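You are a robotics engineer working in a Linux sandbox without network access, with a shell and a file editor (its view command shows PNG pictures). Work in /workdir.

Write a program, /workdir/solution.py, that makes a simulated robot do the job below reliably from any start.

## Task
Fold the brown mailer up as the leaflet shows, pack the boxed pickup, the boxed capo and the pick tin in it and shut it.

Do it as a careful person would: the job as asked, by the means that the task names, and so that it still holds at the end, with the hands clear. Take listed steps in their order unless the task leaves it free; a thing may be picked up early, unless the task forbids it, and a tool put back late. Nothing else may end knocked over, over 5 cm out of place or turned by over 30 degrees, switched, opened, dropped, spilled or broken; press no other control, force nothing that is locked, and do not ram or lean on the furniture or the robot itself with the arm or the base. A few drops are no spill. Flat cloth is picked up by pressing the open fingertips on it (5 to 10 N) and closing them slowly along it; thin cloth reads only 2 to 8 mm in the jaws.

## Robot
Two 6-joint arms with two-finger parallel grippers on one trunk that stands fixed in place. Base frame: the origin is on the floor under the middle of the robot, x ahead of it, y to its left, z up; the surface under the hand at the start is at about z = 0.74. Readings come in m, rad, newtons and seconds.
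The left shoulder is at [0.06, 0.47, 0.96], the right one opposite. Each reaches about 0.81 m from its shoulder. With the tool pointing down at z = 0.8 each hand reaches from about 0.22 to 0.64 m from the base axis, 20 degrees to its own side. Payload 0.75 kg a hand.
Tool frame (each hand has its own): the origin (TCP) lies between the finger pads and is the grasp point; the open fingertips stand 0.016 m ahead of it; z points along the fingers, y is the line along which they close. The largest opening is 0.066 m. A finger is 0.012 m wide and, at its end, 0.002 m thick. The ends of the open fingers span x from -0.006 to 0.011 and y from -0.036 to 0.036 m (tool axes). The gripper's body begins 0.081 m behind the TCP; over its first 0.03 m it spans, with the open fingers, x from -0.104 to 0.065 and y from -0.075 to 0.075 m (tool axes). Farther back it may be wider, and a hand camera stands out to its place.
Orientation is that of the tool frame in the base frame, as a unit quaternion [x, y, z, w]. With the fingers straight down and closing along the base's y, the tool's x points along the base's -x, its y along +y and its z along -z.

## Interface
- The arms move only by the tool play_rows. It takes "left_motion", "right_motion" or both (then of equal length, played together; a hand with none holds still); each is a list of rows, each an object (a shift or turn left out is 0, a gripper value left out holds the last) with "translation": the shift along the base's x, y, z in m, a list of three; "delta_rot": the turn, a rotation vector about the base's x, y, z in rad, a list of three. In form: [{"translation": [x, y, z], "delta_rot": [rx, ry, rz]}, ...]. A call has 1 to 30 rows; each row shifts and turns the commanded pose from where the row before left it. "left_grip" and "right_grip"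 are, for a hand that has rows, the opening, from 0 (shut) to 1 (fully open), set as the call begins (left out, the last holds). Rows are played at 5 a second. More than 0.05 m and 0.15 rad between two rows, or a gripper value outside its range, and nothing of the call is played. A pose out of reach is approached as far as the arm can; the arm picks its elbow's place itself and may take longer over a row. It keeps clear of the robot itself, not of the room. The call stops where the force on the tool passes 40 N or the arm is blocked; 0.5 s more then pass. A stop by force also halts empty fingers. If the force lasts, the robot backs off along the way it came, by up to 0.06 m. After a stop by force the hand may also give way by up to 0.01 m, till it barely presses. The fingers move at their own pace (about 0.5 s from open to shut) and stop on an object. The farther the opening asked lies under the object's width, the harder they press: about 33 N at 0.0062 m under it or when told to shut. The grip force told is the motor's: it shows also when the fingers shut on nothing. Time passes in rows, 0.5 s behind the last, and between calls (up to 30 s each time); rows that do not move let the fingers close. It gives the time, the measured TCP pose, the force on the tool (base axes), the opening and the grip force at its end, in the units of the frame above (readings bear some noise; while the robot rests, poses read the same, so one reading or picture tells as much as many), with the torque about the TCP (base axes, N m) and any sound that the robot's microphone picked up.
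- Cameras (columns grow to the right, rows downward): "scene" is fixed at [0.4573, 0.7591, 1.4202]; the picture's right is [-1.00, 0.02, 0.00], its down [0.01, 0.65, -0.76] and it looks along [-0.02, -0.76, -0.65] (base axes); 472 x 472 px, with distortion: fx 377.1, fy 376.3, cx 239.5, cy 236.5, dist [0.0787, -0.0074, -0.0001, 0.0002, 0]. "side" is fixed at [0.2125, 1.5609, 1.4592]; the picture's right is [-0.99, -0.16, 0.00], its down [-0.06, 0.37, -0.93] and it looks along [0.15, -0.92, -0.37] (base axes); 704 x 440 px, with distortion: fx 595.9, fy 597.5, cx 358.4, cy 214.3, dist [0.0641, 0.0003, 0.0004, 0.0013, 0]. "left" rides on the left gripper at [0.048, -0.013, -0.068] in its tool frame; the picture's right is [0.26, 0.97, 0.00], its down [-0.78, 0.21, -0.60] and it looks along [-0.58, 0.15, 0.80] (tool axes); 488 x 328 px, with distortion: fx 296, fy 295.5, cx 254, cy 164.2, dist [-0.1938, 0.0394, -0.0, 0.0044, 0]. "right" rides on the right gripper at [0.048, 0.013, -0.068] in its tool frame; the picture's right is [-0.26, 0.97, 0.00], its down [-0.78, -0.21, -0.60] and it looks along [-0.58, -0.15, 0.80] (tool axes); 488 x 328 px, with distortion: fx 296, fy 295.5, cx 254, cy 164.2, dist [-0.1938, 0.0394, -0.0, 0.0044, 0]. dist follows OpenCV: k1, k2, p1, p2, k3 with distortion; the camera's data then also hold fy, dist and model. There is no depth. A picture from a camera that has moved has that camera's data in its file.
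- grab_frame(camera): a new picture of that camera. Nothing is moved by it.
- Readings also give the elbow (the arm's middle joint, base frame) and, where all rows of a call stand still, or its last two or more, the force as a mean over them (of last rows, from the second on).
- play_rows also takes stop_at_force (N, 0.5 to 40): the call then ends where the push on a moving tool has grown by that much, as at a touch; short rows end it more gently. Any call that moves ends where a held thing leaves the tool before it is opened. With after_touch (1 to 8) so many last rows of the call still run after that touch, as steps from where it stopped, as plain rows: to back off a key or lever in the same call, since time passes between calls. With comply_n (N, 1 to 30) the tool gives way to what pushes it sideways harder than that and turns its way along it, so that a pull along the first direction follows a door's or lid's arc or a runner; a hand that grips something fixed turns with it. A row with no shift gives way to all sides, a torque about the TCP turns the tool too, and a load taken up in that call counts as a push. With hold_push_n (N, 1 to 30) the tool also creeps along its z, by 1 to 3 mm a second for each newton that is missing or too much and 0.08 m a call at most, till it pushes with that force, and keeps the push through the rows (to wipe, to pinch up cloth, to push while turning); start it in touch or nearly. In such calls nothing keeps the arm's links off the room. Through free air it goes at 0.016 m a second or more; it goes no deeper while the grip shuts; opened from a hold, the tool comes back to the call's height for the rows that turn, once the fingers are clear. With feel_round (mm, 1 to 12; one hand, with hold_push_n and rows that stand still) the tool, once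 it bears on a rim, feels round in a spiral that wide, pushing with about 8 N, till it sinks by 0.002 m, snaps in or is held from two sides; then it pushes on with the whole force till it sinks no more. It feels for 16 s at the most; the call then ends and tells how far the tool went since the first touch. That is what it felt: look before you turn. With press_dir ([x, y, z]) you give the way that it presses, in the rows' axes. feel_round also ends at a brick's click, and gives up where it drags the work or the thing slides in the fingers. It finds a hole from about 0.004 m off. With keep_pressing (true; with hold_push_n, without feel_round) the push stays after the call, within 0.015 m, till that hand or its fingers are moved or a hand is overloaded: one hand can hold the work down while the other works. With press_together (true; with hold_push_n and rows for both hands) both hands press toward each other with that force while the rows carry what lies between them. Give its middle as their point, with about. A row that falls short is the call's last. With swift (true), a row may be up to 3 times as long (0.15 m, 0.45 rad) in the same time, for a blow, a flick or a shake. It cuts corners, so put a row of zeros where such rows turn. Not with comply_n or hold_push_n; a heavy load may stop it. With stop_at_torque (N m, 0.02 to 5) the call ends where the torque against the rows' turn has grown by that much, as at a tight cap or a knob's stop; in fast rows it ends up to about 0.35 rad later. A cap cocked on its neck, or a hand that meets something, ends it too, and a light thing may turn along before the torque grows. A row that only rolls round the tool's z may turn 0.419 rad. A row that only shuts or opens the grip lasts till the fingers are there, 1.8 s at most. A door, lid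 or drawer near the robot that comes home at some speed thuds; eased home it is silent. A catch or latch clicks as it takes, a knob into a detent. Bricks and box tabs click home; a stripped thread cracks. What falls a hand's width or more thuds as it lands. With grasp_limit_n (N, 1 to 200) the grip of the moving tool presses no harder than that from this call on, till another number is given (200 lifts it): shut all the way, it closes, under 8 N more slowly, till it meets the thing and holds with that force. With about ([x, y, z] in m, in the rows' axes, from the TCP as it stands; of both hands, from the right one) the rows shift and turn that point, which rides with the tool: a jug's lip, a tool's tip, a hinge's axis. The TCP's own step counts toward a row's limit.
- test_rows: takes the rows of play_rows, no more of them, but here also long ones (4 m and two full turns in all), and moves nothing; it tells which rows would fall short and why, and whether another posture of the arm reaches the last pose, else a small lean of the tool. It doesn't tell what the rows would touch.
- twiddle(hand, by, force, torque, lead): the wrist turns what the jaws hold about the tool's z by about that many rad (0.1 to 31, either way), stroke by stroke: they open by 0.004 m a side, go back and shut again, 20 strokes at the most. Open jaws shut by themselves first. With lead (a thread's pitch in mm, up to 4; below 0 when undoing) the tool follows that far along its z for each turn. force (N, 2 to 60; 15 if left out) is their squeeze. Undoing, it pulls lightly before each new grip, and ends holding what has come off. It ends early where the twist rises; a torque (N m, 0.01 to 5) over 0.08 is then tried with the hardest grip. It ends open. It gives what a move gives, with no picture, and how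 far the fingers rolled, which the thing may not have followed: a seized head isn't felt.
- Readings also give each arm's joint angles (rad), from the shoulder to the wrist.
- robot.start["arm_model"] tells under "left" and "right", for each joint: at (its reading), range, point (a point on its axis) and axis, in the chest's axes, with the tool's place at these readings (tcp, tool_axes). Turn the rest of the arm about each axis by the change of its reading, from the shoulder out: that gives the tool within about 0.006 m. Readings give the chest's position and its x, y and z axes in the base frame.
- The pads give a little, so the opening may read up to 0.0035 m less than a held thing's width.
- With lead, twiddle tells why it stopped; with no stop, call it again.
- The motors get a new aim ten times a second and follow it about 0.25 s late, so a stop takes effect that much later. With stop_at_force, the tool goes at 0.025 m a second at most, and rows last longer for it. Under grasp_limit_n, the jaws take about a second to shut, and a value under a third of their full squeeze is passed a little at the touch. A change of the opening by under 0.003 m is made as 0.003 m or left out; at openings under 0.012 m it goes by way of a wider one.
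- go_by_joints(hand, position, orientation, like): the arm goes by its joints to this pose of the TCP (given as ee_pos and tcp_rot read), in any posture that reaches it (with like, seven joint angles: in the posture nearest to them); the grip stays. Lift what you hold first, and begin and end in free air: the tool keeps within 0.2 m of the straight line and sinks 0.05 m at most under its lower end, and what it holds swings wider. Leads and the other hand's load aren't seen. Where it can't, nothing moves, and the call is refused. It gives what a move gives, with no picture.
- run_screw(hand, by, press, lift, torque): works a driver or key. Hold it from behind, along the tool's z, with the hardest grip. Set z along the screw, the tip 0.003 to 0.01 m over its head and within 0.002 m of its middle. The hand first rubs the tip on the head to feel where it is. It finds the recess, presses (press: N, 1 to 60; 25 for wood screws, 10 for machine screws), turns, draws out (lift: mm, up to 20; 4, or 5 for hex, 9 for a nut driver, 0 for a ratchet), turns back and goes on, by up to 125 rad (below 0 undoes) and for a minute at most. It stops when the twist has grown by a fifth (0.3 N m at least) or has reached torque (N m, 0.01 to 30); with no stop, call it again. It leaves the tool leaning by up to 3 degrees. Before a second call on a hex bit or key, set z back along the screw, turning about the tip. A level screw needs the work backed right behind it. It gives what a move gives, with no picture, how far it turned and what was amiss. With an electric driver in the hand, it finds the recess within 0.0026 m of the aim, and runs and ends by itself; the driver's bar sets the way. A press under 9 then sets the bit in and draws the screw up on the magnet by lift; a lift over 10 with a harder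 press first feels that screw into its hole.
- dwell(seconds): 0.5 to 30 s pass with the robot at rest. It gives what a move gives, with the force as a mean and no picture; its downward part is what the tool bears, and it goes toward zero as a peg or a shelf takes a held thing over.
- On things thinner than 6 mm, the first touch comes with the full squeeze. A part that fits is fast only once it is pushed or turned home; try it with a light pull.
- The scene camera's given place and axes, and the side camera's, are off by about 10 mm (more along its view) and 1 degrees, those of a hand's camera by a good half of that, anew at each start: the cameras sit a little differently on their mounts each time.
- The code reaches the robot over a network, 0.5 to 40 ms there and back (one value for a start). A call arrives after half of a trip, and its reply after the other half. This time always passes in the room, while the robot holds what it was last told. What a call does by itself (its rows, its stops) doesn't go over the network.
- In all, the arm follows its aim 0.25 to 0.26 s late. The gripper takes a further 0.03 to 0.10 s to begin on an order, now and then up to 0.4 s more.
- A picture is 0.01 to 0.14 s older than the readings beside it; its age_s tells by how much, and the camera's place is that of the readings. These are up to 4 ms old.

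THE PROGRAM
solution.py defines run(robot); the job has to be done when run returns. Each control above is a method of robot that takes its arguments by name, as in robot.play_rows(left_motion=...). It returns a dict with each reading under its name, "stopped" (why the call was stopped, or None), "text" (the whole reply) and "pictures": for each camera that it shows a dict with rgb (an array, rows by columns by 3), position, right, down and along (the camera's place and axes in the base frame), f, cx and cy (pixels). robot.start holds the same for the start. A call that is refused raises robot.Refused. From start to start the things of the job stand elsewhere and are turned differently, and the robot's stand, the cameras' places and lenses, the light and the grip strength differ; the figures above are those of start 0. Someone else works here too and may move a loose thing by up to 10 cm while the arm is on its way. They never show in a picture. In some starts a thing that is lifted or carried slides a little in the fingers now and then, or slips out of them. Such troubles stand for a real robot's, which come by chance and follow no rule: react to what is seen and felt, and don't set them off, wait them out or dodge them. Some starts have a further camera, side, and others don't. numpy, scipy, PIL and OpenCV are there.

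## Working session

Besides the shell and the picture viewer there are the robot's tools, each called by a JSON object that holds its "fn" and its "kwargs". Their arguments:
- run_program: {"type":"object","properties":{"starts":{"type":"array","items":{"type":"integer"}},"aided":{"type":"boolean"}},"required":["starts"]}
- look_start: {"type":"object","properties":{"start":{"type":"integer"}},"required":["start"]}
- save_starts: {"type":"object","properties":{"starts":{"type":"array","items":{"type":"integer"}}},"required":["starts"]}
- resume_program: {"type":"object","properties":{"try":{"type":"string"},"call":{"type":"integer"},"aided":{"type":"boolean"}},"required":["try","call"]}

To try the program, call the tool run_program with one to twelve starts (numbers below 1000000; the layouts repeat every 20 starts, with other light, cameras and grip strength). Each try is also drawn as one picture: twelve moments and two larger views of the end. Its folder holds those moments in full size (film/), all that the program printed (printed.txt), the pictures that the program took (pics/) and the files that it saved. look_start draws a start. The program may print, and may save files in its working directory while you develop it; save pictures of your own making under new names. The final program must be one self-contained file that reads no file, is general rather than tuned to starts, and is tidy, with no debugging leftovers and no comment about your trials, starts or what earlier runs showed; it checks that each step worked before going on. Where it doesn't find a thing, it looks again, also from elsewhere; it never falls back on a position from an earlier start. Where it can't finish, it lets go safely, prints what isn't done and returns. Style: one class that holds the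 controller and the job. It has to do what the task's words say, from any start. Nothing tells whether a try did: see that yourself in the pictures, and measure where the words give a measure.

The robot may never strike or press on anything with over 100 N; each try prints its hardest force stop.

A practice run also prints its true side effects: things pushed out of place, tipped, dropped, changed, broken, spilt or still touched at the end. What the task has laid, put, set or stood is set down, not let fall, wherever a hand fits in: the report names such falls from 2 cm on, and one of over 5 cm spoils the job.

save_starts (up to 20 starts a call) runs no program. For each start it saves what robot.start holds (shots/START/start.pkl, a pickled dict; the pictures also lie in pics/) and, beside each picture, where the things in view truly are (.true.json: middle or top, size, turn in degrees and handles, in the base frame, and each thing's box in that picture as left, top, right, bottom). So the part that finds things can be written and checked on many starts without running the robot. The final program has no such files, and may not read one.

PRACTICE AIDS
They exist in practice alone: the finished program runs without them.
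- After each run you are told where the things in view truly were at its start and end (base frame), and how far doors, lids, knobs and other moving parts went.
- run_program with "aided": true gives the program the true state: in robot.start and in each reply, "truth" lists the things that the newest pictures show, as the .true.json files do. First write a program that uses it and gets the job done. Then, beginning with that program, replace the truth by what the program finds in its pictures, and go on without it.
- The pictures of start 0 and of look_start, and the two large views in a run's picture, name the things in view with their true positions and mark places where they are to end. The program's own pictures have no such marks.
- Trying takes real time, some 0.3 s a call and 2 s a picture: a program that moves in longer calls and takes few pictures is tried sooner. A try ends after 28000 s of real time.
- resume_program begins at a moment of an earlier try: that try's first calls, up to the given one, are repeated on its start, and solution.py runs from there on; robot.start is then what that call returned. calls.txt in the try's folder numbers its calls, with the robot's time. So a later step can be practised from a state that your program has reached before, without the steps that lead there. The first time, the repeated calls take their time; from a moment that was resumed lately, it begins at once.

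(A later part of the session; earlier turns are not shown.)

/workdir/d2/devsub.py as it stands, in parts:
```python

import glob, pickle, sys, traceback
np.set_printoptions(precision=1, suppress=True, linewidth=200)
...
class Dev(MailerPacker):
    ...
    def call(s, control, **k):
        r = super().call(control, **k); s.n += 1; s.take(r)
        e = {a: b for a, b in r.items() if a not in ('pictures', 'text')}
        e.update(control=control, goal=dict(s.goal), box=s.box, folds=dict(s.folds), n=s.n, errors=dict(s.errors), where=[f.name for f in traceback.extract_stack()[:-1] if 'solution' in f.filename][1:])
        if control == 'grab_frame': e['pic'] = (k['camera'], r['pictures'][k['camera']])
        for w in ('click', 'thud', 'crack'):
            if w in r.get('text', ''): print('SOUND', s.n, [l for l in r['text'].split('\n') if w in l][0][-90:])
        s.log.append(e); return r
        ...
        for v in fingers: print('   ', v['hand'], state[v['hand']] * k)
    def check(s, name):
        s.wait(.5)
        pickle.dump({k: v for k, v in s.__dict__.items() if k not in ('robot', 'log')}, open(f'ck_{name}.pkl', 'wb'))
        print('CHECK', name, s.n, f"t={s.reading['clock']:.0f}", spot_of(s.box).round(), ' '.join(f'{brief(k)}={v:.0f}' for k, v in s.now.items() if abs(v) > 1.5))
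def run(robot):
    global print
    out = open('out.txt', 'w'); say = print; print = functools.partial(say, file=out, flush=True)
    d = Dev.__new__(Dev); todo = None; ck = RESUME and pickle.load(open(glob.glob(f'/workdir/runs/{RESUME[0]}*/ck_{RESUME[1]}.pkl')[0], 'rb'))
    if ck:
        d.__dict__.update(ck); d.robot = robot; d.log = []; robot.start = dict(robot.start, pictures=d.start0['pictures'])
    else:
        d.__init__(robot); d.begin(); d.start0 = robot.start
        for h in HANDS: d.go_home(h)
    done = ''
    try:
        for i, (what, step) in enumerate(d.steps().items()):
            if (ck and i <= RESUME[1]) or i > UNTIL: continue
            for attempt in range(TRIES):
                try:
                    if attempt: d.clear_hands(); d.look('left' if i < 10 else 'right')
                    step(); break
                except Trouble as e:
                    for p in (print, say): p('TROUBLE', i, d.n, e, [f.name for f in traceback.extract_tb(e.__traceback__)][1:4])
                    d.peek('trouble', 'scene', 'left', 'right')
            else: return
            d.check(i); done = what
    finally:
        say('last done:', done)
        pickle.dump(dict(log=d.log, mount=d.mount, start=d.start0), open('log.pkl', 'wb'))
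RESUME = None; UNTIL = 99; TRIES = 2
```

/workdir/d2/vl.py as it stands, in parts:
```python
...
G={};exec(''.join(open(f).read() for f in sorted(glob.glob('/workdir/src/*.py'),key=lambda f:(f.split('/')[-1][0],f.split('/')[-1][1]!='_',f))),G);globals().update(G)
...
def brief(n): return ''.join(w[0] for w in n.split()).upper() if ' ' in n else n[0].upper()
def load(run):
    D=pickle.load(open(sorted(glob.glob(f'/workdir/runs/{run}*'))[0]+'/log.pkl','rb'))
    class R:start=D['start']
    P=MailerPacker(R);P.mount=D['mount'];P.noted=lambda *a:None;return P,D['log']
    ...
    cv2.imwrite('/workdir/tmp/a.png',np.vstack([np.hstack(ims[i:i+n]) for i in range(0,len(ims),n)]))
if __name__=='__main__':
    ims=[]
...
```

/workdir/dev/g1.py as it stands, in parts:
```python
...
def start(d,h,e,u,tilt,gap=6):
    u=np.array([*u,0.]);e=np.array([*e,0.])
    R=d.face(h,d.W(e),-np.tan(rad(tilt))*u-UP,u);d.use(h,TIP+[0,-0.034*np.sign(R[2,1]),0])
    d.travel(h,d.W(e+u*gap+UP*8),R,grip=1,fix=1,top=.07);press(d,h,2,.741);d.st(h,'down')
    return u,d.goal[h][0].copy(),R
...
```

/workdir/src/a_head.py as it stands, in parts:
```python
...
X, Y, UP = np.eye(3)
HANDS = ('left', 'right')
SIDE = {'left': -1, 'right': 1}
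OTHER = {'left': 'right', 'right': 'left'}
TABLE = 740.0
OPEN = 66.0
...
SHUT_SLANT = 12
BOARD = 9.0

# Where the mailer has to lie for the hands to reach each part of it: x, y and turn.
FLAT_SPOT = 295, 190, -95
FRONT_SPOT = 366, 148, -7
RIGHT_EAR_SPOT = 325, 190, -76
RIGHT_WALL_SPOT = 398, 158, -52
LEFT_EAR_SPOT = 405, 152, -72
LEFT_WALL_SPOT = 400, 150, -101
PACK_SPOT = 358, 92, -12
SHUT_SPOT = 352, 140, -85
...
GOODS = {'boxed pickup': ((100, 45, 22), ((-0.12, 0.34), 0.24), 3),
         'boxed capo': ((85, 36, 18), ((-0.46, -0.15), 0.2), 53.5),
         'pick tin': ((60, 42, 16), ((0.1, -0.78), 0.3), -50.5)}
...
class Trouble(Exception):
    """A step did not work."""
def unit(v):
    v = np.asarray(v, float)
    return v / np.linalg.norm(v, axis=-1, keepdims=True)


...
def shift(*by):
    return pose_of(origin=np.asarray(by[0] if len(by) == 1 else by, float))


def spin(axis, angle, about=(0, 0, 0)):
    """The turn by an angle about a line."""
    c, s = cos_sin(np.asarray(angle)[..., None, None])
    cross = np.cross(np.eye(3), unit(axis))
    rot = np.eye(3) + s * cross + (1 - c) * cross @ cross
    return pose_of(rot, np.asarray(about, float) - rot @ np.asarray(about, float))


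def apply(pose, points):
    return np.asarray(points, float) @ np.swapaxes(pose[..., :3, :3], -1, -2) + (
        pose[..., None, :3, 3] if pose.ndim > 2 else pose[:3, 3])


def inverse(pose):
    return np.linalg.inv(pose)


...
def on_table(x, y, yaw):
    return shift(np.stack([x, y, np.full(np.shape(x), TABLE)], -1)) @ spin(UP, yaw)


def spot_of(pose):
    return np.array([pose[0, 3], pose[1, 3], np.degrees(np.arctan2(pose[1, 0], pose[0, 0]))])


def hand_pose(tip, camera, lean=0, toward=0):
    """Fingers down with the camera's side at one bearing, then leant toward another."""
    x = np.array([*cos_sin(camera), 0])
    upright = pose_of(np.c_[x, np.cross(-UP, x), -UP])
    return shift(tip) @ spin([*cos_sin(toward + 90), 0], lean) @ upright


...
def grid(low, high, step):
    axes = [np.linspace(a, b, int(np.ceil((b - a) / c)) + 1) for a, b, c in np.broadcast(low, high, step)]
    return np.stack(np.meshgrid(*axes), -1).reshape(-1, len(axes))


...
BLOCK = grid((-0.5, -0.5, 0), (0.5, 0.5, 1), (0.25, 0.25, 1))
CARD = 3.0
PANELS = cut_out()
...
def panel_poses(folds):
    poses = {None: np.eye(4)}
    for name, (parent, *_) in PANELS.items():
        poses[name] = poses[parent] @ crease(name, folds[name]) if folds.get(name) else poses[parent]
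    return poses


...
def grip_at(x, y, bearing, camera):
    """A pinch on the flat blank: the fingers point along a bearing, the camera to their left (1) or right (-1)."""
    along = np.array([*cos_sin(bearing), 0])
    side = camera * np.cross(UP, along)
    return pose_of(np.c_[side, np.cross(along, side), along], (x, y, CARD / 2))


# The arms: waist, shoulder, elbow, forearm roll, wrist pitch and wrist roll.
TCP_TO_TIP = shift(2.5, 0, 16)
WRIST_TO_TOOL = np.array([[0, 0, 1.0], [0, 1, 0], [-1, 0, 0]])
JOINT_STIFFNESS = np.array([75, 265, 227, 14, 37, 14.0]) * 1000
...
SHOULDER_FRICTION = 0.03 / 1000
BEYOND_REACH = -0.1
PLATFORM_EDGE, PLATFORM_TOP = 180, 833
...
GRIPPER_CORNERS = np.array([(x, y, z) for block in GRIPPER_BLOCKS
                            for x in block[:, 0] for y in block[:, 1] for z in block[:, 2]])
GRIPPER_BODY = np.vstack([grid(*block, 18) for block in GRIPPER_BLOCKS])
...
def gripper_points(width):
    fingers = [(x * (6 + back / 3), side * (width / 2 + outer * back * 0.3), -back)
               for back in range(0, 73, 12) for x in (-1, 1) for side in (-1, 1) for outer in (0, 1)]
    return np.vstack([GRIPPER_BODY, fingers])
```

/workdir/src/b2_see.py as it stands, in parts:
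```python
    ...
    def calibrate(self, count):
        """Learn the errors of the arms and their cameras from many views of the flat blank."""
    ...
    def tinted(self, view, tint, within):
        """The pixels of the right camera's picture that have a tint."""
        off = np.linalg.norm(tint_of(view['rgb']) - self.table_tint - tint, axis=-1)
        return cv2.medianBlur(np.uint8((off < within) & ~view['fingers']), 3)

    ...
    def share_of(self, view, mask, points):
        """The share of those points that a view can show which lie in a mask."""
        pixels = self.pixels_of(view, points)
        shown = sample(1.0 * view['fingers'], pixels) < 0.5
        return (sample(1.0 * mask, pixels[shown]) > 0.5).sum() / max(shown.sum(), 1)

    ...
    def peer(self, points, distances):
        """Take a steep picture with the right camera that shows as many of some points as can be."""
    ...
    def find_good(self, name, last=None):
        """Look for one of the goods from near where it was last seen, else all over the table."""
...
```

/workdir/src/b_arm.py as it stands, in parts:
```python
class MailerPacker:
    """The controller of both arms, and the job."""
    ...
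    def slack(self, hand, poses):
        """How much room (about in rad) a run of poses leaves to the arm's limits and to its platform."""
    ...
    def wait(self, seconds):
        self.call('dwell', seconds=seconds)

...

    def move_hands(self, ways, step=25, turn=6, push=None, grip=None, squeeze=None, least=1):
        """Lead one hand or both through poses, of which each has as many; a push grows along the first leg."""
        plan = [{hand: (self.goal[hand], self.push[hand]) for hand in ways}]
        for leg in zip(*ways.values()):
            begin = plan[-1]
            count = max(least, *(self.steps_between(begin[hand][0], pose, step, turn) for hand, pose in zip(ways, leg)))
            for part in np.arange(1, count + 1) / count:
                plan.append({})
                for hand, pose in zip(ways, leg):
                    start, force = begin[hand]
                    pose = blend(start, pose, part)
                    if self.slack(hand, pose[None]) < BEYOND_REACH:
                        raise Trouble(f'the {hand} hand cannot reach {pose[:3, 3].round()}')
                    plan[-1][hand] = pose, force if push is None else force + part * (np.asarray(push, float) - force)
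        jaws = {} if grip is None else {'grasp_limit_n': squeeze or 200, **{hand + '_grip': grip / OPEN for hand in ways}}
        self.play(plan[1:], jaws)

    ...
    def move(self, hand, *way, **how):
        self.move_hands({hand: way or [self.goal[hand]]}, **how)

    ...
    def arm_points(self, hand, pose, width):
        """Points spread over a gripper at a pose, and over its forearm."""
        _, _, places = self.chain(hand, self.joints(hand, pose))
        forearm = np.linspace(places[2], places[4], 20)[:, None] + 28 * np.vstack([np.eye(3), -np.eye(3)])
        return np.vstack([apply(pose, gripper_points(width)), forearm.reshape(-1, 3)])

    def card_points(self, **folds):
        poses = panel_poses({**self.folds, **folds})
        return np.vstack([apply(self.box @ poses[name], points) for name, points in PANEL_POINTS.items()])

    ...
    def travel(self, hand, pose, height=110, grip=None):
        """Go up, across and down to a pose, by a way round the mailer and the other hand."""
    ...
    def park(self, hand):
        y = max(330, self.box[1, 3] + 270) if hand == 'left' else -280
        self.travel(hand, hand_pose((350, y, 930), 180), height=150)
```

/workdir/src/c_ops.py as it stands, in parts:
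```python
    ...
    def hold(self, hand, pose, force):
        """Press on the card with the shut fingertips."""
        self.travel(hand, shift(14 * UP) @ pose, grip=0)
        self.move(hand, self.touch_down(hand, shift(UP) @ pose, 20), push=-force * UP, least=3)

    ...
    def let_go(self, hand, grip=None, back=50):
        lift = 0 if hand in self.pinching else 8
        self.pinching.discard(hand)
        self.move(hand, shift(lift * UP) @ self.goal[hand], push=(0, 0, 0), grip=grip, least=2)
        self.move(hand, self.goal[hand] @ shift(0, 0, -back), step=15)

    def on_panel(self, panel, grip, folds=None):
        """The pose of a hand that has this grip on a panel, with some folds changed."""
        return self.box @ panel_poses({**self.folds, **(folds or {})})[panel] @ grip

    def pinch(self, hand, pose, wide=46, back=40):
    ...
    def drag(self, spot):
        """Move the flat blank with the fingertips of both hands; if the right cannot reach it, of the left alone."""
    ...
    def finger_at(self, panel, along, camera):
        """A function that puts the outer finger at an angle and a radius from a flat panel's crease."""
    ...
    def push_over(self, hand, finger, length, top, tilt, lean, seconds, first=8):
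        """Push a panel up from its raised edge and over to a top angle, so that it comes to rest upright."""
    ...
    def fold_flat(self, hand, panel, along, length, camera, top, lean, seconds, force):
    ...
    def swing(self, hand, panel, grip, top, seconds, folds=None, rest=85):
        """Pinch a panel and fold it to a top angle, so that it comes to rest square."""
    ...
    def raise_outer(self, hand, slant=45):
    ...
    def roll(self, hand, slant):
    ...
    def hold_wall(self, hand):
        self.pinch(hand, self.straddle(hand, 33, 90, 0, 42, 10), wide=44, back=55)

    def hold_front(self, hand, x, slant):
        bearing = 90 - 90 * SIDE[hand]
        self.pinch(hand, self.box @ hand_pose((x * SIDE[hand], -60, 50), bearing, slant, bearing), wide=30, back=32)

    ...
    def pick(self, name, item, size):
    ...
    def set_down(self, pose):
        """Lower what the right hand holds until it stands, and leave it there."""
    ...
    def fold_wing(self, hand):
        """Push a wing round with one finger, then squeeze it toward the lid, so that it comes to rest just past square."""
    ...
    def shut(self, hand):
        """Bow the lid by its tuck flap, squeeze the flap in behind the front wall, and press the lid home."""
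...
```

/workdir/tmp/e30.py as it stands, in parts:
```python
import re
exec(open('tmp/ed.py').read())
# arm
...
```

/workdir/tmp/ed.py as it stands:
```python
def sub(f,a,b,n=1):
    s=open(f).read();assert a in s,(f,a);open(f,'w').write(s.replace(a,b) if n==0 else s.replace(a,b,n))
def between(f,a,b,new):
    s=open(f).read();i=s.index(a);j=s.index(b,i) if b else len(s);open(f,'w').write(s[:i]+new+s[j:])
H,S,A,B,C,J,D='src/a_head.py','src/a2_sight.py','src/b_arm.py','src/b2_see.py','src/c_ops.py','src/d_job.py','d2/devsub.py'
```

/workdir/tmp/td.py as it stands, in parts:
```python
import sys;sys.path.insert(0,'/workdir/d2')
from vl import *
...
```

```bash
cd /workdir; cat > src/d_job.py <<'E'

    # ---- the job

    def lies_at(self, spot, within=(18, 18, 6)):
        return (abs(spot_of(self.box) - spot) < within).all()

    def expect(self, hand, panel, least):
        """Look whether a panel stands at the angle that it should have reached."""
        self.unsure.add(panel)
        self.look(hand)
        if self.folds[panel] < least:
            raise Trouble(f'the {panel} panel stands at {self.folds[panel]:.0f} degrees')

    def hold_ear(self, grip):
        """Take the mailer by its left back ear; if it has tipped back, set its floor down."""
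        if 'left' not in self.pinching:
            self.pinch('left', self.on_panel('left back ear', grip))
            if self.folds['floor'] > 3:
                self.turn('left', 'left back ear', 'floor', 0)

    def bring(self, hand, spot):
        """Carry the mailer to a spot with the hand that pinches it, and look with the other."""
        for _ in range(3):
            if not self.lies_at(spot, (8, 8, 3)):
                self.park(OTHER[hand])
                self.carry(hand, np.array(spot))
            self.look(OTHER[hand])
            if self.lies_at(spot, (12, 12, 4)):
                return
        raise Trouble('the mailer does not come along')

    def bring_by_ear(self, grip, spot):
        if not self.lies_at(spot):
            self.hold_ear(grip)
            self.bring('left', spot)

    def bring_by_wall(self, spot):
        if 'right' not in self.pinching:
            self.hold_wall('right')
        self.bring('right', spot)

    def lay_out(self, within=(18, 18, 6)):
        """Bring the blank to where both hands reach its flaps."""
        for _ in range(6):
            if self.lies_at(FLAT_SPOT, within):
                return
            if self.folds['left back ear'] > 60:
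                self.hold_ear(LOW_EAR_GRIP)
                self.bring('left', FLAT_SPOT)
                self.let_go('left', 30)
            else:
                self.drag(np.array(FLAT_SPOT))
            self.park('right')
            self.look('left')
        if not self.lies_at(FLAT_SPOT):
            raise Trouble('the blank does not slide')

    def survey(self):
        self.calibrate(4)
        self.lay_out((9, 9, 3))
        self.park('right')
        self.calibrate(7)

    def fold_up(self, hand, panel, holder, *how):
        """Fold a flap up from the table, while the other hand holds the blank down."""
        self.lay_out()
        self.park(hand)
        self.hold(OTHER[hand], self.box @ holder, 13)
        self.look(hand)
        if np.linalg.norm((self.box @ holder - self.goal[OTHER[hand]])[:2, 3]) > 14:
            raise Trouble('the blank has moved')
        self.fold_flat(hand, panel, *how)
        self.expect(hand, panel, 78)
        self.let_go(OTHER[hand])

    def left_back_ear(self):
        self.fold_up('left', 'left back ear', hand_pose((75, 92, CARD), 0, 30, 0), (0, 92), 58.5, 90, 152, 24, 15, 3)

    def right_back_ear(self):
        self.fold_up('right', 'right back ear', hand_pose((-45, 92, CARD), 270, 18, 240), (0, 92), 58.5, -90, 156, 33, 15, 3)

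    def left_hook(self):
        self.fold_up('left', 'left top', hand_pose((60, 0, CARD), 0, 30, 0), (0, 0), 74, 90, 170, 20, 5, 2.5)

    def right_hook(self):
        self.fold_up('right', 'right top', hand_pose((-40, 0, CARD), 270, 20, 150), (0, 0), 74, -90, 170, 25, 5, 2.5)

    def raise_back(self, grip, spot, top):
        """Fold the back wall up by its left ear, while the right hand holds the floor down."""
        self.bring_by_ear(grip, spot)
        if 'left' not in self.pinching:
            self.park('left')
        swept = [self.arm_points('left', self.goal['left'], OPEN)]
        for angle in np.linspace(self.folds['back'], top, 4):
            folds = {'floor': 0, 'back': angle}
            swept += [self.card_points(**folds), self.arm_points('left', self.on_panel('left back ear', grip, folds), 46)]
        self.hold_floor(np.vstack(swept))
        if 'left' in self.pinching:
            self.let_go('left', 30)
        self.folds['floor'] = 0
        self.unsure.add('back')
        self.look('left')
        self.hold_ear(grip)
        self.turn('left', 'left back ear', 'back', top)
        self.peek('back up', 'left')  #DEV

    def lift_front(self):
        """Crease the back a little and lay the back wall flat: that lifts the front for a finger to go under."""
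        turned = spot_of(self.box)[2] > -50
        self.raise_back(LOW_EAR_GRIP, FRONT_SPOT if turned else FLAT_SPOT, 30)
        self.turn('left', 'left back ear', 'back', 21)
        self.let_go('right')
        if not turned:
            self.park('right')
            self.carry('left', np.array(TURNING_SPOT))
        self.bring('left', FRONT_SPOT)
        self.turn('left', 'left back ear', 'back', 0)
        self.folds.update(floor=8, back=8)
        self.unsure.add('floor')
        self.look('right')

    def front_wall(self):
        finger, first = self.finger_at('front', (40, 0), -90), max(self.folds['front'] - 25, 0)
        if self.folds['front'] < 10:
            self.lift_front()
        else:
            self.bring_by_ear(LOW_EAR_GRIP, FRONT_SPOT)
        self.travel('right', finger(first + 5, 95, 42, 56), grip=56)
        self.move('right', finger(first + 2, 85, 42, 56), finger(first + 2.5, 59, 42, 56), step=5)
        self.peek('under', 'right')  #DEV
        if 'left' in self.pinching:
            self.let_go('left', 30)
        self.folds['floor'] = 0
        self.hold('left', self.box @ hand_pose((40, 30, CARD), 180, 40, 100), 9)
        self.unsure.add('front')
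        self.move('right', finger(first + 2.5, 59, 42), grip=36, least=3)
        self.push_over('right', finger, 69.1, 160, 42, 42, 15, first + 8)
        self.folds.update({'front': 80, 'left front ear': -12, 'right front ear': -12})
        self.expect('right', 'front', 65)
        self.let_go('left')

    def right_front_ear(self):
        self.raise_back(MIDDLE_EAR_GRIP, FRONT_SPOT, 75)
        self.wait(3)
        self.turn('left', 'left back ear', 'back', 42)
        self.let_go('right')
        self.bring('left', RIGHT_EAR_SPOT)
        self.swing('right', 'right front ear', grip_at(139, -106, 80, 1), 152, 8, {'front': 84})
        self.expect('right', 'right front ear', 70)
        self.bring('left', RIGHT_WALL_SPOT)

    def side_wall(self, hand, raise_slant, roll_slant):
        if self.folds[hand + ' outer'] < 22:
            self.raise_outer(hand, raise_slant)
            self.expect(hand, hand + ' outer', 22)
        self.roll(hand, roll_slant)

    def right_side(self):
        self.raise_back(HIGH_EAR_GRIP, RIGHT_WALL_SPOT, 97)
        self.folds['back'] = 90
        self.move('left', push=-8 * UP, least=3)
        self.let_go('right')
        self.expect('right', 'back', 84)
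        self.side_wall('right', 45, 35)
        self.let_go('left', 30, 80)

    def left_front_ear(self):
        self.bring_by_wall(LEFT_EAR_SPOT)
        self.swing('left', 'left front ear', grip_at(-139, -106, 98, 1), 152, 8, {'front': 86})
        self.expect('left', 'left front ear', 70)

    def left_side(self):
        self.bring_by_wall(LEFT_WALL_SPOT)
        self.side_wall('left', 35, 27)
        for hand in HANDS:
            self.let_go(hand, 30, 70)
        self.park('left')
        self.look('right')

    def pack(self, name):
        if not self.lies_at(PACK_SPOT):
            self.bring_by_wall(PACK_SPOT)
            self.let_go('right', 30, 70)
        self.park('left')
        item, size = self.find_good(name)
        self.pick(name, item, size)
        self.place(name, size)
        place = self.box @ shift(GOODS[name][2], 0, CARD) @ spin(UP, 90)
        top = apply(place, (BLOCK * size * (0.6, 0.6, 1))[BLOCK[:, 2] > 0])
        view = self.peer(top, (200, 300))
        self.noted_good(view, name, [])  #DEV
        if self.share_of(view, cv2.dilate(self.tinted(view, *GOODS[name][1]), np.ones((15, 15))), top) < 0.5:
            raise Trouble(f'the {name} is not in its place')

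    def tuck_flap(self):
        self.look('right')
        if not self.lies_at(SHUT_SPOT):
            self.bring_by_wall(SHUT_SPOT)
            self.let_go('right', 30, 60)
        self.steady('right')
        self.swing('left', 'tuck', grip_at(-68, 288, -20, 1), 112, 5, rest=58)
        self.expect('left', 'tuck', 40)

    def steady(self, hand):
        """Hold the mailer by its front wall, and look with the other hand."""
        if hand not in self.pinching:
            self.park(OTHER[hand])
            self.hold_front(hand, *{'left': (-5, 18), 'right': (25, 28)}[hand])
            self.move(hand, push=-5 * UP, least=2)
            self.look(OTHER[hand])

    def wing(self, hand):
        self.steady(OTHER[hand])
        self.fold_wing(hand)
        self.expect(hand, hand + ' wing', 86)
        self.let_go(OTHER[hand], 30, 32)

    def lid(self):
        self.park('right')
        self.unsure.add('lid')
        self.look('left')
        self.shut('left')
        self.expect('left', 'lid', 85)

    def steps(self):
        return {
            'finding the blank': self.survey,
            'folding the left back ear': self.left_back_ear,
            'folding the right back ear': self.right_back_ear,
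            'creasing the left side wall': self.left_hook,
            'creasing the right side wall': self.right_hook,
            'folding the front wall': self.front_wall,
            'folding the right front ear': self.right_front_ear,
            'rolling the right side wall': self.right_side,
            'folding the left front ear': self.left_front_ear,
            'rolling the left side wall': self.left_side,
            **{f'packing the {name}': functools.partial(self.pack, name) for name in GOODS},
            'folding the tuck flap': self.tuck_flap,
            'folding the left wing': functools.partial(self.wing, 'left'),
            'folding the right wing': functools.partial(self.wing, 'right'),
            'shutting the lid': self.lid}

    def clear_hands(self):
        """Put back what the right hand carries, let go of the mailer and take both hands out of the way."""
        if self.picked_at is not None and self.width('right') > 12:
            self.travel('right', shift(40 * UP) @ self.picked_at, height=115)
            self.set_down(self.picked_at)
        self.picked_at = None
        for hand in HANDS:
            if self.goal[hand][2, 3] < TABLE + 260:
                self.let_go(hand, min(self.width(hand) + 24, OPEN), 40)
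        for hand in HANDS:
            self.park(hand)
        if self.folds['right inner'] < 45 and ('back' in self.unsure or self.folds['back'] > 4):
            self.unsure |= {'floor', 'back'}

    def succeeds(self, what, step):
        """Do a step; after a failure, see how things lie and try it again."""
        for attempt in range(TRIES):
            try:
                if attempt:
                    self.clear_hands()
                    if step != self.survey:
                        self.look('left')
                step()
                return True
            except (Trouble, self.robot.Refused) as trouble:
                print(f'Trouble in {what}: {trouble}.')
                self.troubled(trouble)  #DEV
        return False

    def run(self):
        for hand in HANDS:
            self.go_home(hand)
        left = self.steps()
        for what, step in self.steps().items():
            if not self.succeeds(what, step):
                break
            del left[what]
        self.succeeds('taking the hands away', self.clear_hands)
        print('Not done: ' + ', '.join(left) + '.' if left else 'The mailer is folded, packed and shut.')


def run(robot):
    MailerPacker(robot).run()
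E
cat > tmp/e31.py <<'E'
exec(open('tmp/ed.py').read())
sub(H,"FRONT_SPOT = 366","TURNING_SPOT = 345, 160, -55\nFRONT_SPOT = 366")
sub(H,"BOARD = 9.0\n","BOARD = 9.0\nTRIES = 4\n")
sub(H,"\n\n# The arms: waist","\n\nLOW_EAR_GRIP, MIDDLE_EAR_GRIP, HIGH_EAR_GRIP = grip_at(-132, 96, -8, -1), grip_at(-132, 96, -52, 1), grip_at(-134, 96, -65, 1)\n\n# The arms: waist")
sub(D,"    def check(s, name):","""    def troubled(s, e):
        for p in (print, say): p('TROUBLE', s.n, e, [f.name for f in traceback.extract_tb(e.__traceback__)][1:5])
        s.peek('trouble', 'scene', 'left', 'right')
    def check(s, name):""")
between(D,"    done = ''","RESUME = None","""    done = ''
    try:
        for i, (what, step) in enumerate(d.steps().items()):
            if (ck and i <= RESUME[1]) or i > UNTIL: continue
            if not d.succeeds(what, step): return
            d.check(i); done = what
        if UNTIL > 15: d.clear_hands(); d.peek('end', 'scene')
    finally:
        say('last done:', done, f'cpu {time.process_time():.0f}')
        pickle.dump(dict(log=d.log, mount=d.mount, start=d.start0), open('log.pkl', 'wb'))
""")
sub(D,"    global print\n","    global print, say\n")
sub(D,"import glob, pickle,","import time, glob, pickle,")
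sub(D,"d.__dict__.update(ck); d.robot = robot;","d.__dict__.update(dict(unsure=set(), picked_at=None)); d.__dict__.update(ck); d.robot = robot;")
sub(D,"TRIES = 2","TRIES = 3")
sub(D,"errors=dict(s.errors),","errors=dict(s.errors), sent=dict(s.sent),")
E
python3 tmp/e31.py
cat > d2/dry.py <<'E'
"""dry run of the job: reach slack, hand-hand and hand-card clearance.  args: [from to] [dx dy dyaw]"""
import sys,pickle,json,glob,numpy as np,traceback,cv2,collections
sys.path.insert(0,'/workdir/d2')
from vl import *
import vl
vl.G['BEYOND_REACH']=-99
def grid6(a,b,c,d,e,f,s=9):
    return np.stack(np.meshgrid(*[np.linspace(p,q,max(2,int(abs(q-p)/s)+1)) for p,q in((a,b),(c,d),(e,f))]),-1).reshape(-1,3)
_C={}
def parts(w):
    w=round(w/2)*2
    if w not in _C:
        P={}
        for g,n in((1,'f+'),(-1,'f-')):
            P[n]=np.vstack([grid6(-3.5-26.5*min(1,d/64),8.5+18.5*min(1,d/64),g*w/2,g*(w/2+2+min(d,64)*.3),16-d,16-d) for d in np.arange(0,91,6)])
        P['rail']=grid6(-25,25,-76,76,-75,-102);P['cam']=grid6(38,62,-34,34,-68,-92);P['house']=grid6(-115,-25,-30,30,-90,-137);P['wrist']=grid6(-30,30,-35,35,-102,-230,14)
        _C[w]=(np.vstack(list(P.values()))-[2.5,0,16],np.array([k for k,v in P.items() for _ in v]))
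    return _C[w]
def edges(o):
    o=cv2.convexHull(np.array(o,np.float32))[:,0].astype(float);d=np.roll(o,-1,0)-o;n=unit(np.c_[d[:,1],-d[:,0]]);return n,(n*o).sum(1)
ED={k:edges(v[3]) for k,v in PANELS.items()}
def clear(folds,pose,w,lim=10,skip=()):
    P,N=parts(w);P=apply(pose,P);out={}
    for n,T in panel_poses(folds).items():
        if n is None or n in skip or (abs(T-np.eye(4)).max()<.02):continue
        Q=apply(inverse(T),P);d=np.hypot(np.maximum(0,(Q[:,:2]@ED[n][0].T-ED[n][1]).max(1)),np.maximum(0,abs(Q[:,2]-1.5)-1.5));i=d.argmin()
        if d[i]<lim:out[N[i]+':'+brief(n)]=round(d[i])
    m=np.char.str_len(N)>2;i=P[m,2].argmin()
    if P[m][i,2]<lim:out[N[m][i]+':table']=round(P[m][i,2])
    return out
def apart(a,wa,b,wb):
    (P,N),(Q,M)=parts(wa),parts(wb);d,i=cKDTree(apply(a,P)).query(apply(b,Q));j=d.argmin();return round(d[j]),str(N[i[j]]),str(M[j])
SKIP=('move','move_hands','play','order','<dictcomp>','<module>','succeeds')
class Dry(MailerPacker):
    rec=[];w={'left':66,'right':66};n=0;line=[];now={};off=np.zeros(3);watch=None
    def call(s,control,**k):s.n+=1;return {'stopped':None}
    def go_home(s,h):s.goal[h]=s.sent[h]=hand_pose((330,-300*SIDE[h],950),180);s.push[h]=np.zeros(3)
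    def tip(s,h):return s.goal[h]
    def width(s,h):return s.w[h]
    def touch_down(s,h,pose,within=0):s.move(h,pose);return pose
    def move_hands(s,ways,**k):
        if k.get('grip') is not None:
            for h in ways:s.w[h]=54 if (k.get('squeeze') or 200)<5 and k['grip']>10 else 42 if k.get('squeeze')==14 else max(k['grip'],1)
        super().move_hands(ways,**k)
    def order(s,h,pose,push):
        s.goal[h],s.push[h]=pose,push;st=[f.name for f in traceback.extract_stack() if f.filename=='<string>' and f.name not in SKIP]
        s.rec.append(dict(tag='/'.join(st[:3])+('~' if 'travel' in st else ''),h=h,goal=dict(s.goal),w=dict(s.w),box=s.box,folds=dict(s.folds)));return pose
    def turn(s,hand,panel,fold,angle,step=7):
        for a in np.linspace(s.folds[fold],angle,int(abs(angle-s.folds[fold])/step)+2)[1:]:
            grip=inverse(s.on_panel(panel,np.eye(4)))@s.goal[hand];s.folds[fold]=a;s.move(hand,s.on_panel(panel,grip))
    def carry(s,h,spot):super().carry(h,spot+s.off)
    def lies_at(s,spot,within=0):return (abs(spot_of(s.box)-spot-s.off)<1).all()
    def latch(s,h,p):s.move(h,p,shift(-8*UP)@p,grip=9);s.pinching.add(h)
    def hold_floor(s,a):super().hold_floor(a);p=inverse(s.box)@s.goal['right'];print('holder',p[:3,3],p[:3,2])
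    def peek(s,*a):pass
    def noted_good(s,*a):pass
    def look(s,h):s.park(h);s.unsure.clear()
    def expect(s,h,*a):s.look(h)
    def survey(s):s.box=on_table(*FLAT_SPOT+s.off)
    def pack(s,name):
        if not s.lies_at(PACK_SPOT):s.bring_by_wall(PACK_SPOT);s.let_go('right',30,70)
        s.park('left');s.w['right']=GOODS[name][0][1];s.place(name,GOODS[name][0])
def fresh(n=13):
    class R:start=pickle.load(open(f'/workdir/shots/{n}/start.pkl','rb'));Refused=KeyError
    d=Dry(R);d.reading=dict(d.reading)
    for h in HANDS:d.go_home(h)
    return d
def report(d,rec,every=2,full=True):
    S=collections.OrderedDict()
    for r in rec:S.setdefault((r['tag'],r['h']),[]).append(r)
    for (tag,h),R in S.items():
        sl=d.slack(h,np.array([r['goal'][h] for r in R])[:,None]).min();ap=(99,);cl={}
        for r in (R[::every]+R[-1:])*full:
            a,b=r['goal']['left'],r['goal']['right']
            if np.linalg.norm((a-b)[:3,3])<380:ap=min(ap,apart(a,r['w']['left'],b,r['w']['right']))
            if not tag.endswith(('carry','drag','slide')):
              for k,v in clear(r['folds'],inverse(r['box'])@r['goal'][h],r['w'][h]).items():
                if k[0]!='f' or '~' in tag:cl[k]=min(v,cl.get(k,99))
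        if sl<(.03 if full else 0) or ap[0]<25 or cl:print(tag,h[0],f'slack {sl:.2f}' if sl<.03 else '',ap if ap[0]<25 else '',' '.join(f'{k}={v}' for k,v in cl.items()))
if __name__=='__main__':
    d=fresh();A=[int(a) for a in sys.argv[1:]];d.off=np.array(A[2:] or [0,0,0])
    for i,(what,step) in enumerate(d.steps().items()):
        if A and i>A[1]:break
        d.rec=[];step()
        if not A or i>=A[0]:report(d,d.rec,full=not A[2:])
    print('calls',d.n)
E
time python3 d2/dry.py
```

```text
holder [25.  5.  4.] [-0.4  0.2 -0.9]
front_wall/lift_front/raise_back l  (24, 'rail', 'rail') 
front_wall/lift_front/let_go r slack 0.03  
front_wall/hold l   rail:L=8
holder [ -0. -20.   4.] [ 0.   0.7 -0.7]
right_front_ear/raise_back/hold_floor~ r   f-:F=8 f+:F=0 house:table=9
right_front_ear/raise_back/hold_floor r   house:table=-4
right_front_ear/raise_back l  (3, 'house', 'rail') 
right_front_ear l  (7, 'house', 'rail') 
right_front_ear/let_go r   house:table=0
right_front_ear/bring/park~ r   f+:F=9
holder [ 50. -20.   4.] [ 0.   0.7 -0.7]
right_side/raise_back/hold_floor~ r   f+:F=0 house:table=9
right_side/raise_back/hold_floor r   rail:RFE=10 house:table=-4
right_side/raise_back l slack 0.02 (24, 'rail', 'rail') cam:L=5 cam:LW=6
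right_side l slack 0.02 (24, 'rail', 'rail') 
right_side/let_go r  (22, 'rail', 'rail') house:table=0
right_side/park/travel~ r   f+:F=6
right_side/side_wall/roll r   cam:F=3
right_side/let_go l slack 0.01  
left_front_ear/bring_by_wall/bring r   cam:F=0 house:L=0 house:T=0 cam:RFE=0 house:RW=0
left_front_ear/swing l slack -0.04  
left_side/bring_by_wall/bring r   house:L=0 house:T=0 cam:RFE=0 cam:F=0 house:RW=0
left_side/side_wall/roll l slack 0.01  house:T=8 house:L=8 house:LW=8
left_side/let_go l   house:L=8 house:LW=8
left_side/let_go r   cam:F=2 cam:RFE=4 cam:RO=1 cam:RT=6 cam:RI=6
tuck_flap/bring_by_wall/bring r   rail:L=0 house:T=0 house:L=0 house:RW=0
tuck_flap/steady/hold_front~ r   f+:F=9
wing/fold_wing/travel~ l   f-:LW=10
wing/fold_wing l   rail:LW=0
wing/fold_wing/travel~ r   f+:RW=10
wing/fold_wing r   rail:RW=0
calls 630
real	0m13.523s
user	0m13.559s
sys	0m0.076s
```

```bash
cd /workdir; cat > tmp/h1.py <<'E'
import sys;sys.path.insert(0,'/workdir/d2')
from dry import *
d=fresh();base={'left back ear':91,'right back ear':91,'left top':96,'right top':96}
F={'front':80,'left front ear':-10,'right front ear':-10}
ways=grid((0,-15,0,0,0),(60,45,345,50,345),(20,20,15,10,15))
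P0=np.array([hand_pose((x,y,3),*t) for x,y,*t in ways]);G0=gripper_points(0);body=np.arange(len(G0))<len(GRIPPER_BODY)
ok0=apply(P0,GRIPPER_CORNERS)[...,2].min(1)>15
def ex(name,spot,folds,grip,a,b):
    d.box=on_table(*spot);d.folds.update(dict.fromkeys(PANELS,0));d.folds.update(folds)
    C=np.vstack([d.card_points(back=x) for x in np.linspace(a,b,5)]);C=C[C[:,2]>752]
    LP=np.array([d.on_panel('left back ear',grip,{'back':x}) for x in np.linspace(a,b,6)])
    A=np.vstack([d.arm_points('left',p,46) for p in LP])
    P=d.box@P0;sl=d.slack('right',np.stack([P,P@shift(0,0,-40)],1));i=np.flatnonzero((sl>.03)&ok0)
    Q=apply(P[i],G0);dc=cKDTree(C).query(Q,distance_upper_bound=30)[0];da=np.minimum(cKDTree(A).query(Q,distance_upper_bound=45)[0].min(1),45)
    dc=np.minimum(np.minimum(dc[:,body].min(1),dc[:,~body].min(1)+8),30)
    sc=np.minimum(dc*1.5,da)+40*np.minimum(sl[i],.15)
    print(name,spot,a,b,'lslack %.2f'%d.slack('left',LP),len(i))
    for k in np.argsort(-sc)[:3]:print('    ',ways[i[k]],'card %.0f arm %.0f slack %.2f'%(dc[k],da[k],sl[i[k]]))
if __name__=='__main__':
  ex('A',FLAT_SPOT,base,LOW_EAR_GRIP,0,30)
  ex('A2',FRONT_SPOT,base,LOW_EAR_GRIP,0,30)
  ex('B',FRONT_SPOT,{**base,**F},MIDDLE_EAR_GRIP,8,75)
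  ex('B',FRONT_SPOT,{**base,**F},MIDDLE_EAR_GRIP,8,62)
  ex('Blow',FRONT_SPOT,{**base,**F},LOW_EAR_GRIP,8,62)
  ex('C',RIGHT_WALL_SPOT,{**base,**F,'right front ear':88},HIGH_EAR_GRIP,35,97)
E
python3 tmp/h1.py
```

```text
A (295, 190, -95) 0 30 lslack 0.25 1714
     [ 20.   5. 285.  30. 330.] card 22 arm 36 slack 0.04
     [ 20. -15. 285.  30.   0.] card 18 arm 32 slack 0.08
     [ 40. -15. 270.  20. 345.] card 18 arm 28 slack 0.04
A2 (366, 148, -7) 0 30 lslack 0.09 835
     [ 40. -15. 150.  40. 255.] card 30 arm 45 slack 0.16
     [ 40. -15. 135.  40. 255.] card 30 arm 45 slack 0.16
     [ 20. -15. 135.  40. 270.] card 30 arm 45 slack 0.15
B (366, 148, -7) 8 75 lslack 0.06 835
     [ 40. -15.  90.  30. 255.] card 7 arm 14 slack 0.07
     [  0. -15.  90.  30. 255.] card 8 arm 8 slack 0.15
     [ 20. -15. 180.  40. 270.] card 5 arm 19 slack 0.14
B (366, 148, -7) 8 62 lslack 0.09 835
     [  0. -15.  90.  30. 270.] card 8 arm 20 slack 0.11
     [ 20. -15.  90.  30. 255.] card 8 arm 25 slack 0.11
     [ 20. -15.  90.  30. 270.] card 8 arm 22 slack 0.07
Blow (366, 148, -7) 8 62 lslack -0.03 835
     [ 20. -15. 180.  40. 270.] card 5 arm 5 slack 0.14
     [  0. -15.   0.  40. 270.] card 5 arm 5 slack 0.19
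     [  0. -15.  15.  40. 270.] card 3 arm 5 slack 0.19
C (398, 158, -52) 35 97 lslack 0.02 800
     [ 60. -15.  90.  30. 285.] card 7 arm 21 slack 0.14
     [ 60. -15. 135.  30. 285.] card 6 arm 28 slack 0.14
     [ 60. -15. 270.  30. 285.] card 6 arm 20 slack 0.13
```

```bash
cd /workdir; python3 - <<'E'
import pickle,glob,numpy as np
for run in ('065_start133','063_start33','065_start107','059_start33','058_start33'):
  for r in glob.glob('/workdir/runs/'+run):
    L=pickle.load(open(r+'/log.pkl','rb'));L=L['log'] if isinstance(L,dict) else L
    print(run,len(L),'max grip',[round(np.percentile([l[h+'_gripper_force'] for l in L if h+'_gripper_force' in l],97),1) for h in('left','right')])
    if '133' in run:
      for l in L:
        if 'left_ee_pos' in l and l['n']>455 and ({'turn','pinch','carry'}&set(l['where'])) and 'travel' not in l['where']:
            T={t['name']:t for t in l.get('truth') or []};m=T.get('brown mailer',{})
            print(l['n'],l['where'][0][:11],[w for w in l['where'] if w in('turn','pinch','carry')][0],'w%.1f f%.0f'%(l['left_gripper_width']*1e3,l['left_gripper_force']),'B',T.get('brown mailer back wall',{}).get('now'),'LBE',T.get('brown mailer left back ear',{}).get('now'),m.get('centre'),m.get('tilt'),m.get('yaw'))
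E
```

```text
065_start133 677 max grip [np.float64(24.3), np.float64(19.3)]
466 front_wall pinch w46.2 f0 B -0.0 LBE 88.8 [0.3, 0.185, 0.742] 0 -94.0
467 front_wall pinch w46.2 f0 B -0.0 LBE 88.8 [0.3, 0.185, 0.742] 0 -94.0
468 front_wall pinch w1.9 f24 B -0.0 LBE 89.0 [0.3, 0.185, 0.742] 0 -94.0
470 front_wall turn w1.9 f24 B 11.0 LBE 88.8 [0.291, 0.185, 0.744] 3 -93.0
471 front_wall carry w1.9 f24 B 10.1 LBE 90.1 [0.333, 0.16, 0.744] 3 -57.0
474 front_wall carry w1.9 f25 B 9.8 LBE 89.7 [0.359, 0.139, 0.744] 2 -8.0
480 front_wall turn w1.9 f24 B -1.0 LBE 89.7 [0.361, 0.143, 0.753] 4 -8.0
516 right_front pinch w46.6 f0 B 0.0 LBE 89.0 [0.366, 0.151, 0.742] 0 -6.0
517 right_front pinch w46.6 f0 B 0.0 LBE 89.0 [0.366, 0.151, 0.742] 0 -6.0
518 right_front pinch w1.9 f24 B -0.0 LBE 92.4 [0.365, 0.151, 0.742] 0 -6.0
520 right_front turn w1.9 f24 B 10.3 LBE 91.4 [0.362, 0.104, 0.743] 1 -3.0
522 right_front turn w1.9 f24 B -0.8 LBE 92.1 [0.363, 0.116, 0.783] 14 -5.0
525 right_front carry w1.9 f23 B -0.8 LBE 92.1 [0.295, 0.176, 0.775] 9 -73.0
572 right_front pinch w45.9 f0 B -0.0 LBE 89.1 [0.296, 0.177, 0.742] 0 -74.0
573 right_front pinch w45.9 f0 B -0.0 LBE 89.1 [0.296, 0.177, 0.742] 0 -74.0
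574 right_front pinch w1.9 f24 B 0.1 LBE 91.9 [0.297, 0.178, 0.742] 0 -73.0
576 right_front turn w1.9 f24 B 19.4 LBE 91.5 [0.294, 0.176, 0.741] 0 -70.0
578 right_front turn w1.9 f24 B 4.9 LBE 91.5 [0.3, 0.176, 0.75] 6 -71.0
581 right_front carry w1.9 f24 B 4.9 LBE 91.5 [0.329, 0.187, 0.749] 6 -74.0
588 right_front pinch w1.9 f25 B 4.9 LBE 91.4 [0.331, 0.187, 0.749] 6 -74.0
589 right_front pinch w1.9 f24 B 4.9 LBE 91.4 [0.331, 0.187, 0.748] 6 -74.0
590 right_front pinch w1.9 f24 B 3.2 LBE 91.1 [0.329, 0.187, 0.747] 4 -74.0
592 right_front turn w1.9 f24 B 4.2 LBE 91.3 [0.333, 0.185, 0.748] 5 -72.0
595 right_front turn w1.9 f24 B 3.6 LBE 92.3 [0.329, 0.189, 0.748] 4 -75.0
612 right_front carry w1.9 f24 B 3.5 LBE 92.3 [0.394, 0.157, 0.745] 3 -54.0
622 right_side pinch w45.9 f0 B 3.5 LBE 89.2 [0.396, 0.155, 0.745] 3 -53.0
623 right_side pinch w45.9 f0 B 3.5 LBE 89.2 [0.396, 0.155, 0.745] 3 -53.0
624 right_side pinch w1.9 f24 B 3.5 LBE 91.5 [0.396, 0.156, 0.745] 3 -53.0
626 right_side turn w1.9 f24 B 47.2 LBE 90.3 [0.395, 0.155, 0.742] 0 -51.0
635 right_side pinch w2.2 f24 B 60.2 LBE 88.0 [0.395, 0.155, 0.742] 0 -51.0
636 right_side pinch w2.2 f24 B 60.3 LBE 87.9 [0.395, 0.155, 0.742] 0 -51.0
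637 right_side pinch w1.9 f24 B 60.5 LBE 88.1 [0.395, 0.155, 0.742] 0 -50.0
671 right_side pinch w45.9 f0 B 24.5 LBE 89.1 [0.386, 0.156, 0.766] 23 -48.0
672 right_side pinch w45.9 f0 B 24.5 LBE 89.1 [0.386, 0.156, 0.766] 23 -48.0
673 right_side pinch w0.0 f19 B 24.5 LBE 89.1 [0.386, 0.156, 0.766] 23 -48.0
063_start33 37 max grip [np.float64(2.7), np.float64(0.2)]
065_start107 397 max grip [np.float64(18.3), np.float64(18.3)]
059_start33 71 max grip [np.float64(0.2), np.float64(21.4)]
058_start33 55 max grip [np.float64(33.2), np.float64(33.6)]
```

```bash
cd /workdir; cat > tmp/h2.py <<'E'
import sys;sys.path.insert(0,'/workdir/tmp')
from h1 import *
def sl(g,spot,fs):
    d.box=on_table(*spot);return d.slack('left',np.array([d.on_panel('left back ear',g,f) for f in fs]))
d.folds.update(base)
for cam in(-1,1):
  for b in(-15,-25,-35,-45,-52,-60):
    g=grip_at(-126,84,b,cam);cl={}
    for B in(0,25,50,80):
        for k,v in clear({**base,'back':B},panel_poses({**base,'back':B})['left back ear']@g,46,14,('left back ear',)).items():cl[k]=min(v,cl.get(k,99))
    print(cam,b,*['%.2f'%x for x in(sl(g,FLAT_SPOT,[{'back':0}]),sl(g,FLAT_SPOT,[{'back':x} for x in range(0,81,10)]),sl(g,TURNING_SPOT,[{'back':45}]),sl(g,FRONT_SPOT,[{'back':45},{'back':33}]),sl(g,RIGHT_EAR_SPOT,[{'back':42}]),sl(g,RIGHT_WALL_SPOT,[{'back':42}]),sl(g,RIGHT_WALL_SPOT,[{'back':97}]))],cl)
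E
python3 tmp/h2.py
```

```text
-1 -15 0.65 -0.21 0.18 0.00 0.30 0.44 -0.22 {'rail:LI': 0, 'cam:table': 10}
-1 -25 0.54 -0.06 0.25 0.05 0.37 0.51 -0.19 {'rail:LI': 0}
-1 -35 0.42 0.13 0.31 0.09 0.45 0.58 0.02 {'rail:LI': 1}
-1 -45 0.29 0.19 0.38 0.08 0.53 0.64 0.20 {}
-1 -52 0.19 0.19 0.43 0.08 0.58 0.69 0.23 {'house:table': 0, 'house:L': 0, 'house:T': 4, 'house:LW': 0}
-1 -60 0.07 0.07 0.48 0.07 0.65 0.70 0.27 {'house:table': -22, 'house:L': 0, 'house:T': 0, 'house:LW': 0}
1 -15 0.25 -0.19 0.00 0.00 0.06 0.19 -0.22 {'rail:LI': 0, 'house:table': -34}
1 -25 0.21 -0.22 0.04 0.04 0.11 0.26 -0.21 {'rail:LI': 0, 'house:table': -7}
1 -35 0.19 -0.21 0.09 0.08 0.17 0.35 0.00 {'rail:LI': 0}
1 -45 0.18 -0.10 0.19 0.08 0.26 0.44 0.01 {'rail:LI': 11}
1 -52 0.19 -0.02 0.25 0.07 0.33 0.49 0.01 {}
1 -60 0.09 0.01 0.32 0.07 0.42 0.56 0.04 {}
```

```bash
cd /workdir; cat > tmp/h3.py <<'E'
import sys;sys.path.insert(0,'/workdir/tmp')
from h1 import *
g=grip_at(-128,86,-44,-1)
ex('A',FLAT_SPOT,base,g,0,80)
ex('A',np.add(FLAT_SPOT,(15,15,0)),base,g,0,80)
d.folds.update(dict.fromkeys(PANELS,0));d.folds.update(base);d.box=on_table(*FRONT_SPOT);d.folds['back']=44
for x0 in (40,55):
  f=d.finger_at('front',(x0,0),-90);d.goal['right']=f(2.5,59,42);d.rec.clear();d.w['right']=36
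  d.push_over('right',f,69.1,160,42,42,15);RP=np.array([r['goal']['right'] for r in d.rec]);print(x0,'rslack',d.slack('right',RP))
  A=np.vstack([apply(p,gripper_points(36)) for p in RP[::3]])
  C=np.vstack([d.card_points(front=a,back=b) for a in range(0,165,15) for b in(36,50)]);C=C[C[:,2]>752]
  ways=grid((-70,20,0,0,0),(20,32,345,40,330),(15,6,15,10,30))
  P=d.box@np.array([hand_pose((x,y,3),*t) for x,y,*t in ways]);s=d.slack('left',np.stack([P,shift(0,0,40)@P],1));i=np.flatnonzero((s>.08)&(apply(P,GRIPPER_CORNERS)[...,2].min(1)>755))
  Q=apply(P[i],G0);dc=cKDTree(C).query(Q,distance_upper_bound=30)[0];da=np.minimum(cKDTree(A).query(Q,distance_upper_bound=45)[0].min(1),45)
  dc=np.minimum(np.minimum(dc[:,body].min(1),dc[:,~body].min(1)+8),30);sc=np.minimum(dc*1.6,da)+40*np.minimum(s[i],.15)-ways[i,1]*.2+ways[i,0]*.03
  for k in np.argsort(-sc)[:5]:print('    ',ways[i[k]],'card %.0f arm %.0f slack %.2f'%(dc[k],da[k],s[i[k]]))
E
python3 tmp/h3.py
```

```text
A (295, 190, -95) 0 80 lslack 0.18 1714
     [60. 25.  0. 40.  0.] card 4 arm 45 slack 0.18
     [ 40.  45.  30.  40. 345.] card 4 arm 36 slack 0.16
     [ 40.   5.   0.  30. 345.] card 7 arm 13 slack 0.03
A [310 205 -95] 0 80 lslack 0.21 1093
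     [ 40.   5. 315.  30. 330.] card 12 arm 18 slack 0.07
     [ 60. -15. 315.  20. 330.] card 11 arm 16 slack 0.04
     [ 60. -15.  45.  20. 345.] card 9 arm 43 slack 0.04
40 rslack 0.13273745700024814
     [-70.  26. 195.  10. 210.] card 13 arm 20 slack 0.13
     [-70.  26. 180.  10. 150.] card 12 arm 18 slack 0.15
     [-70.  20. 195.  10. 180.] card 11 arm 21 slack 0.13
     [-70.  32.  75.  10.  60.] card 12 arm 19 slack 0.19
     [-70.  26. 195.  10. 180.] card 11 arm 23 slack 0.13
55 rslack 0.09563498697454398
     [-70.  20.   0.  10.  30.] card 18 arm 24 slack 0.09
     [-70.  26. 345.  10.  30.] card 15 arm 25 slack 0.10
     [-70.  20. 315.  10.  30.] card 13 arm 22 slack 0.14
     [-70.  32. 345.  10.   0.] card 19 arm 25 slack 0.12
     [-70.  26.   0.  10.  30.] card 16 arm 25 slack 0.09
```

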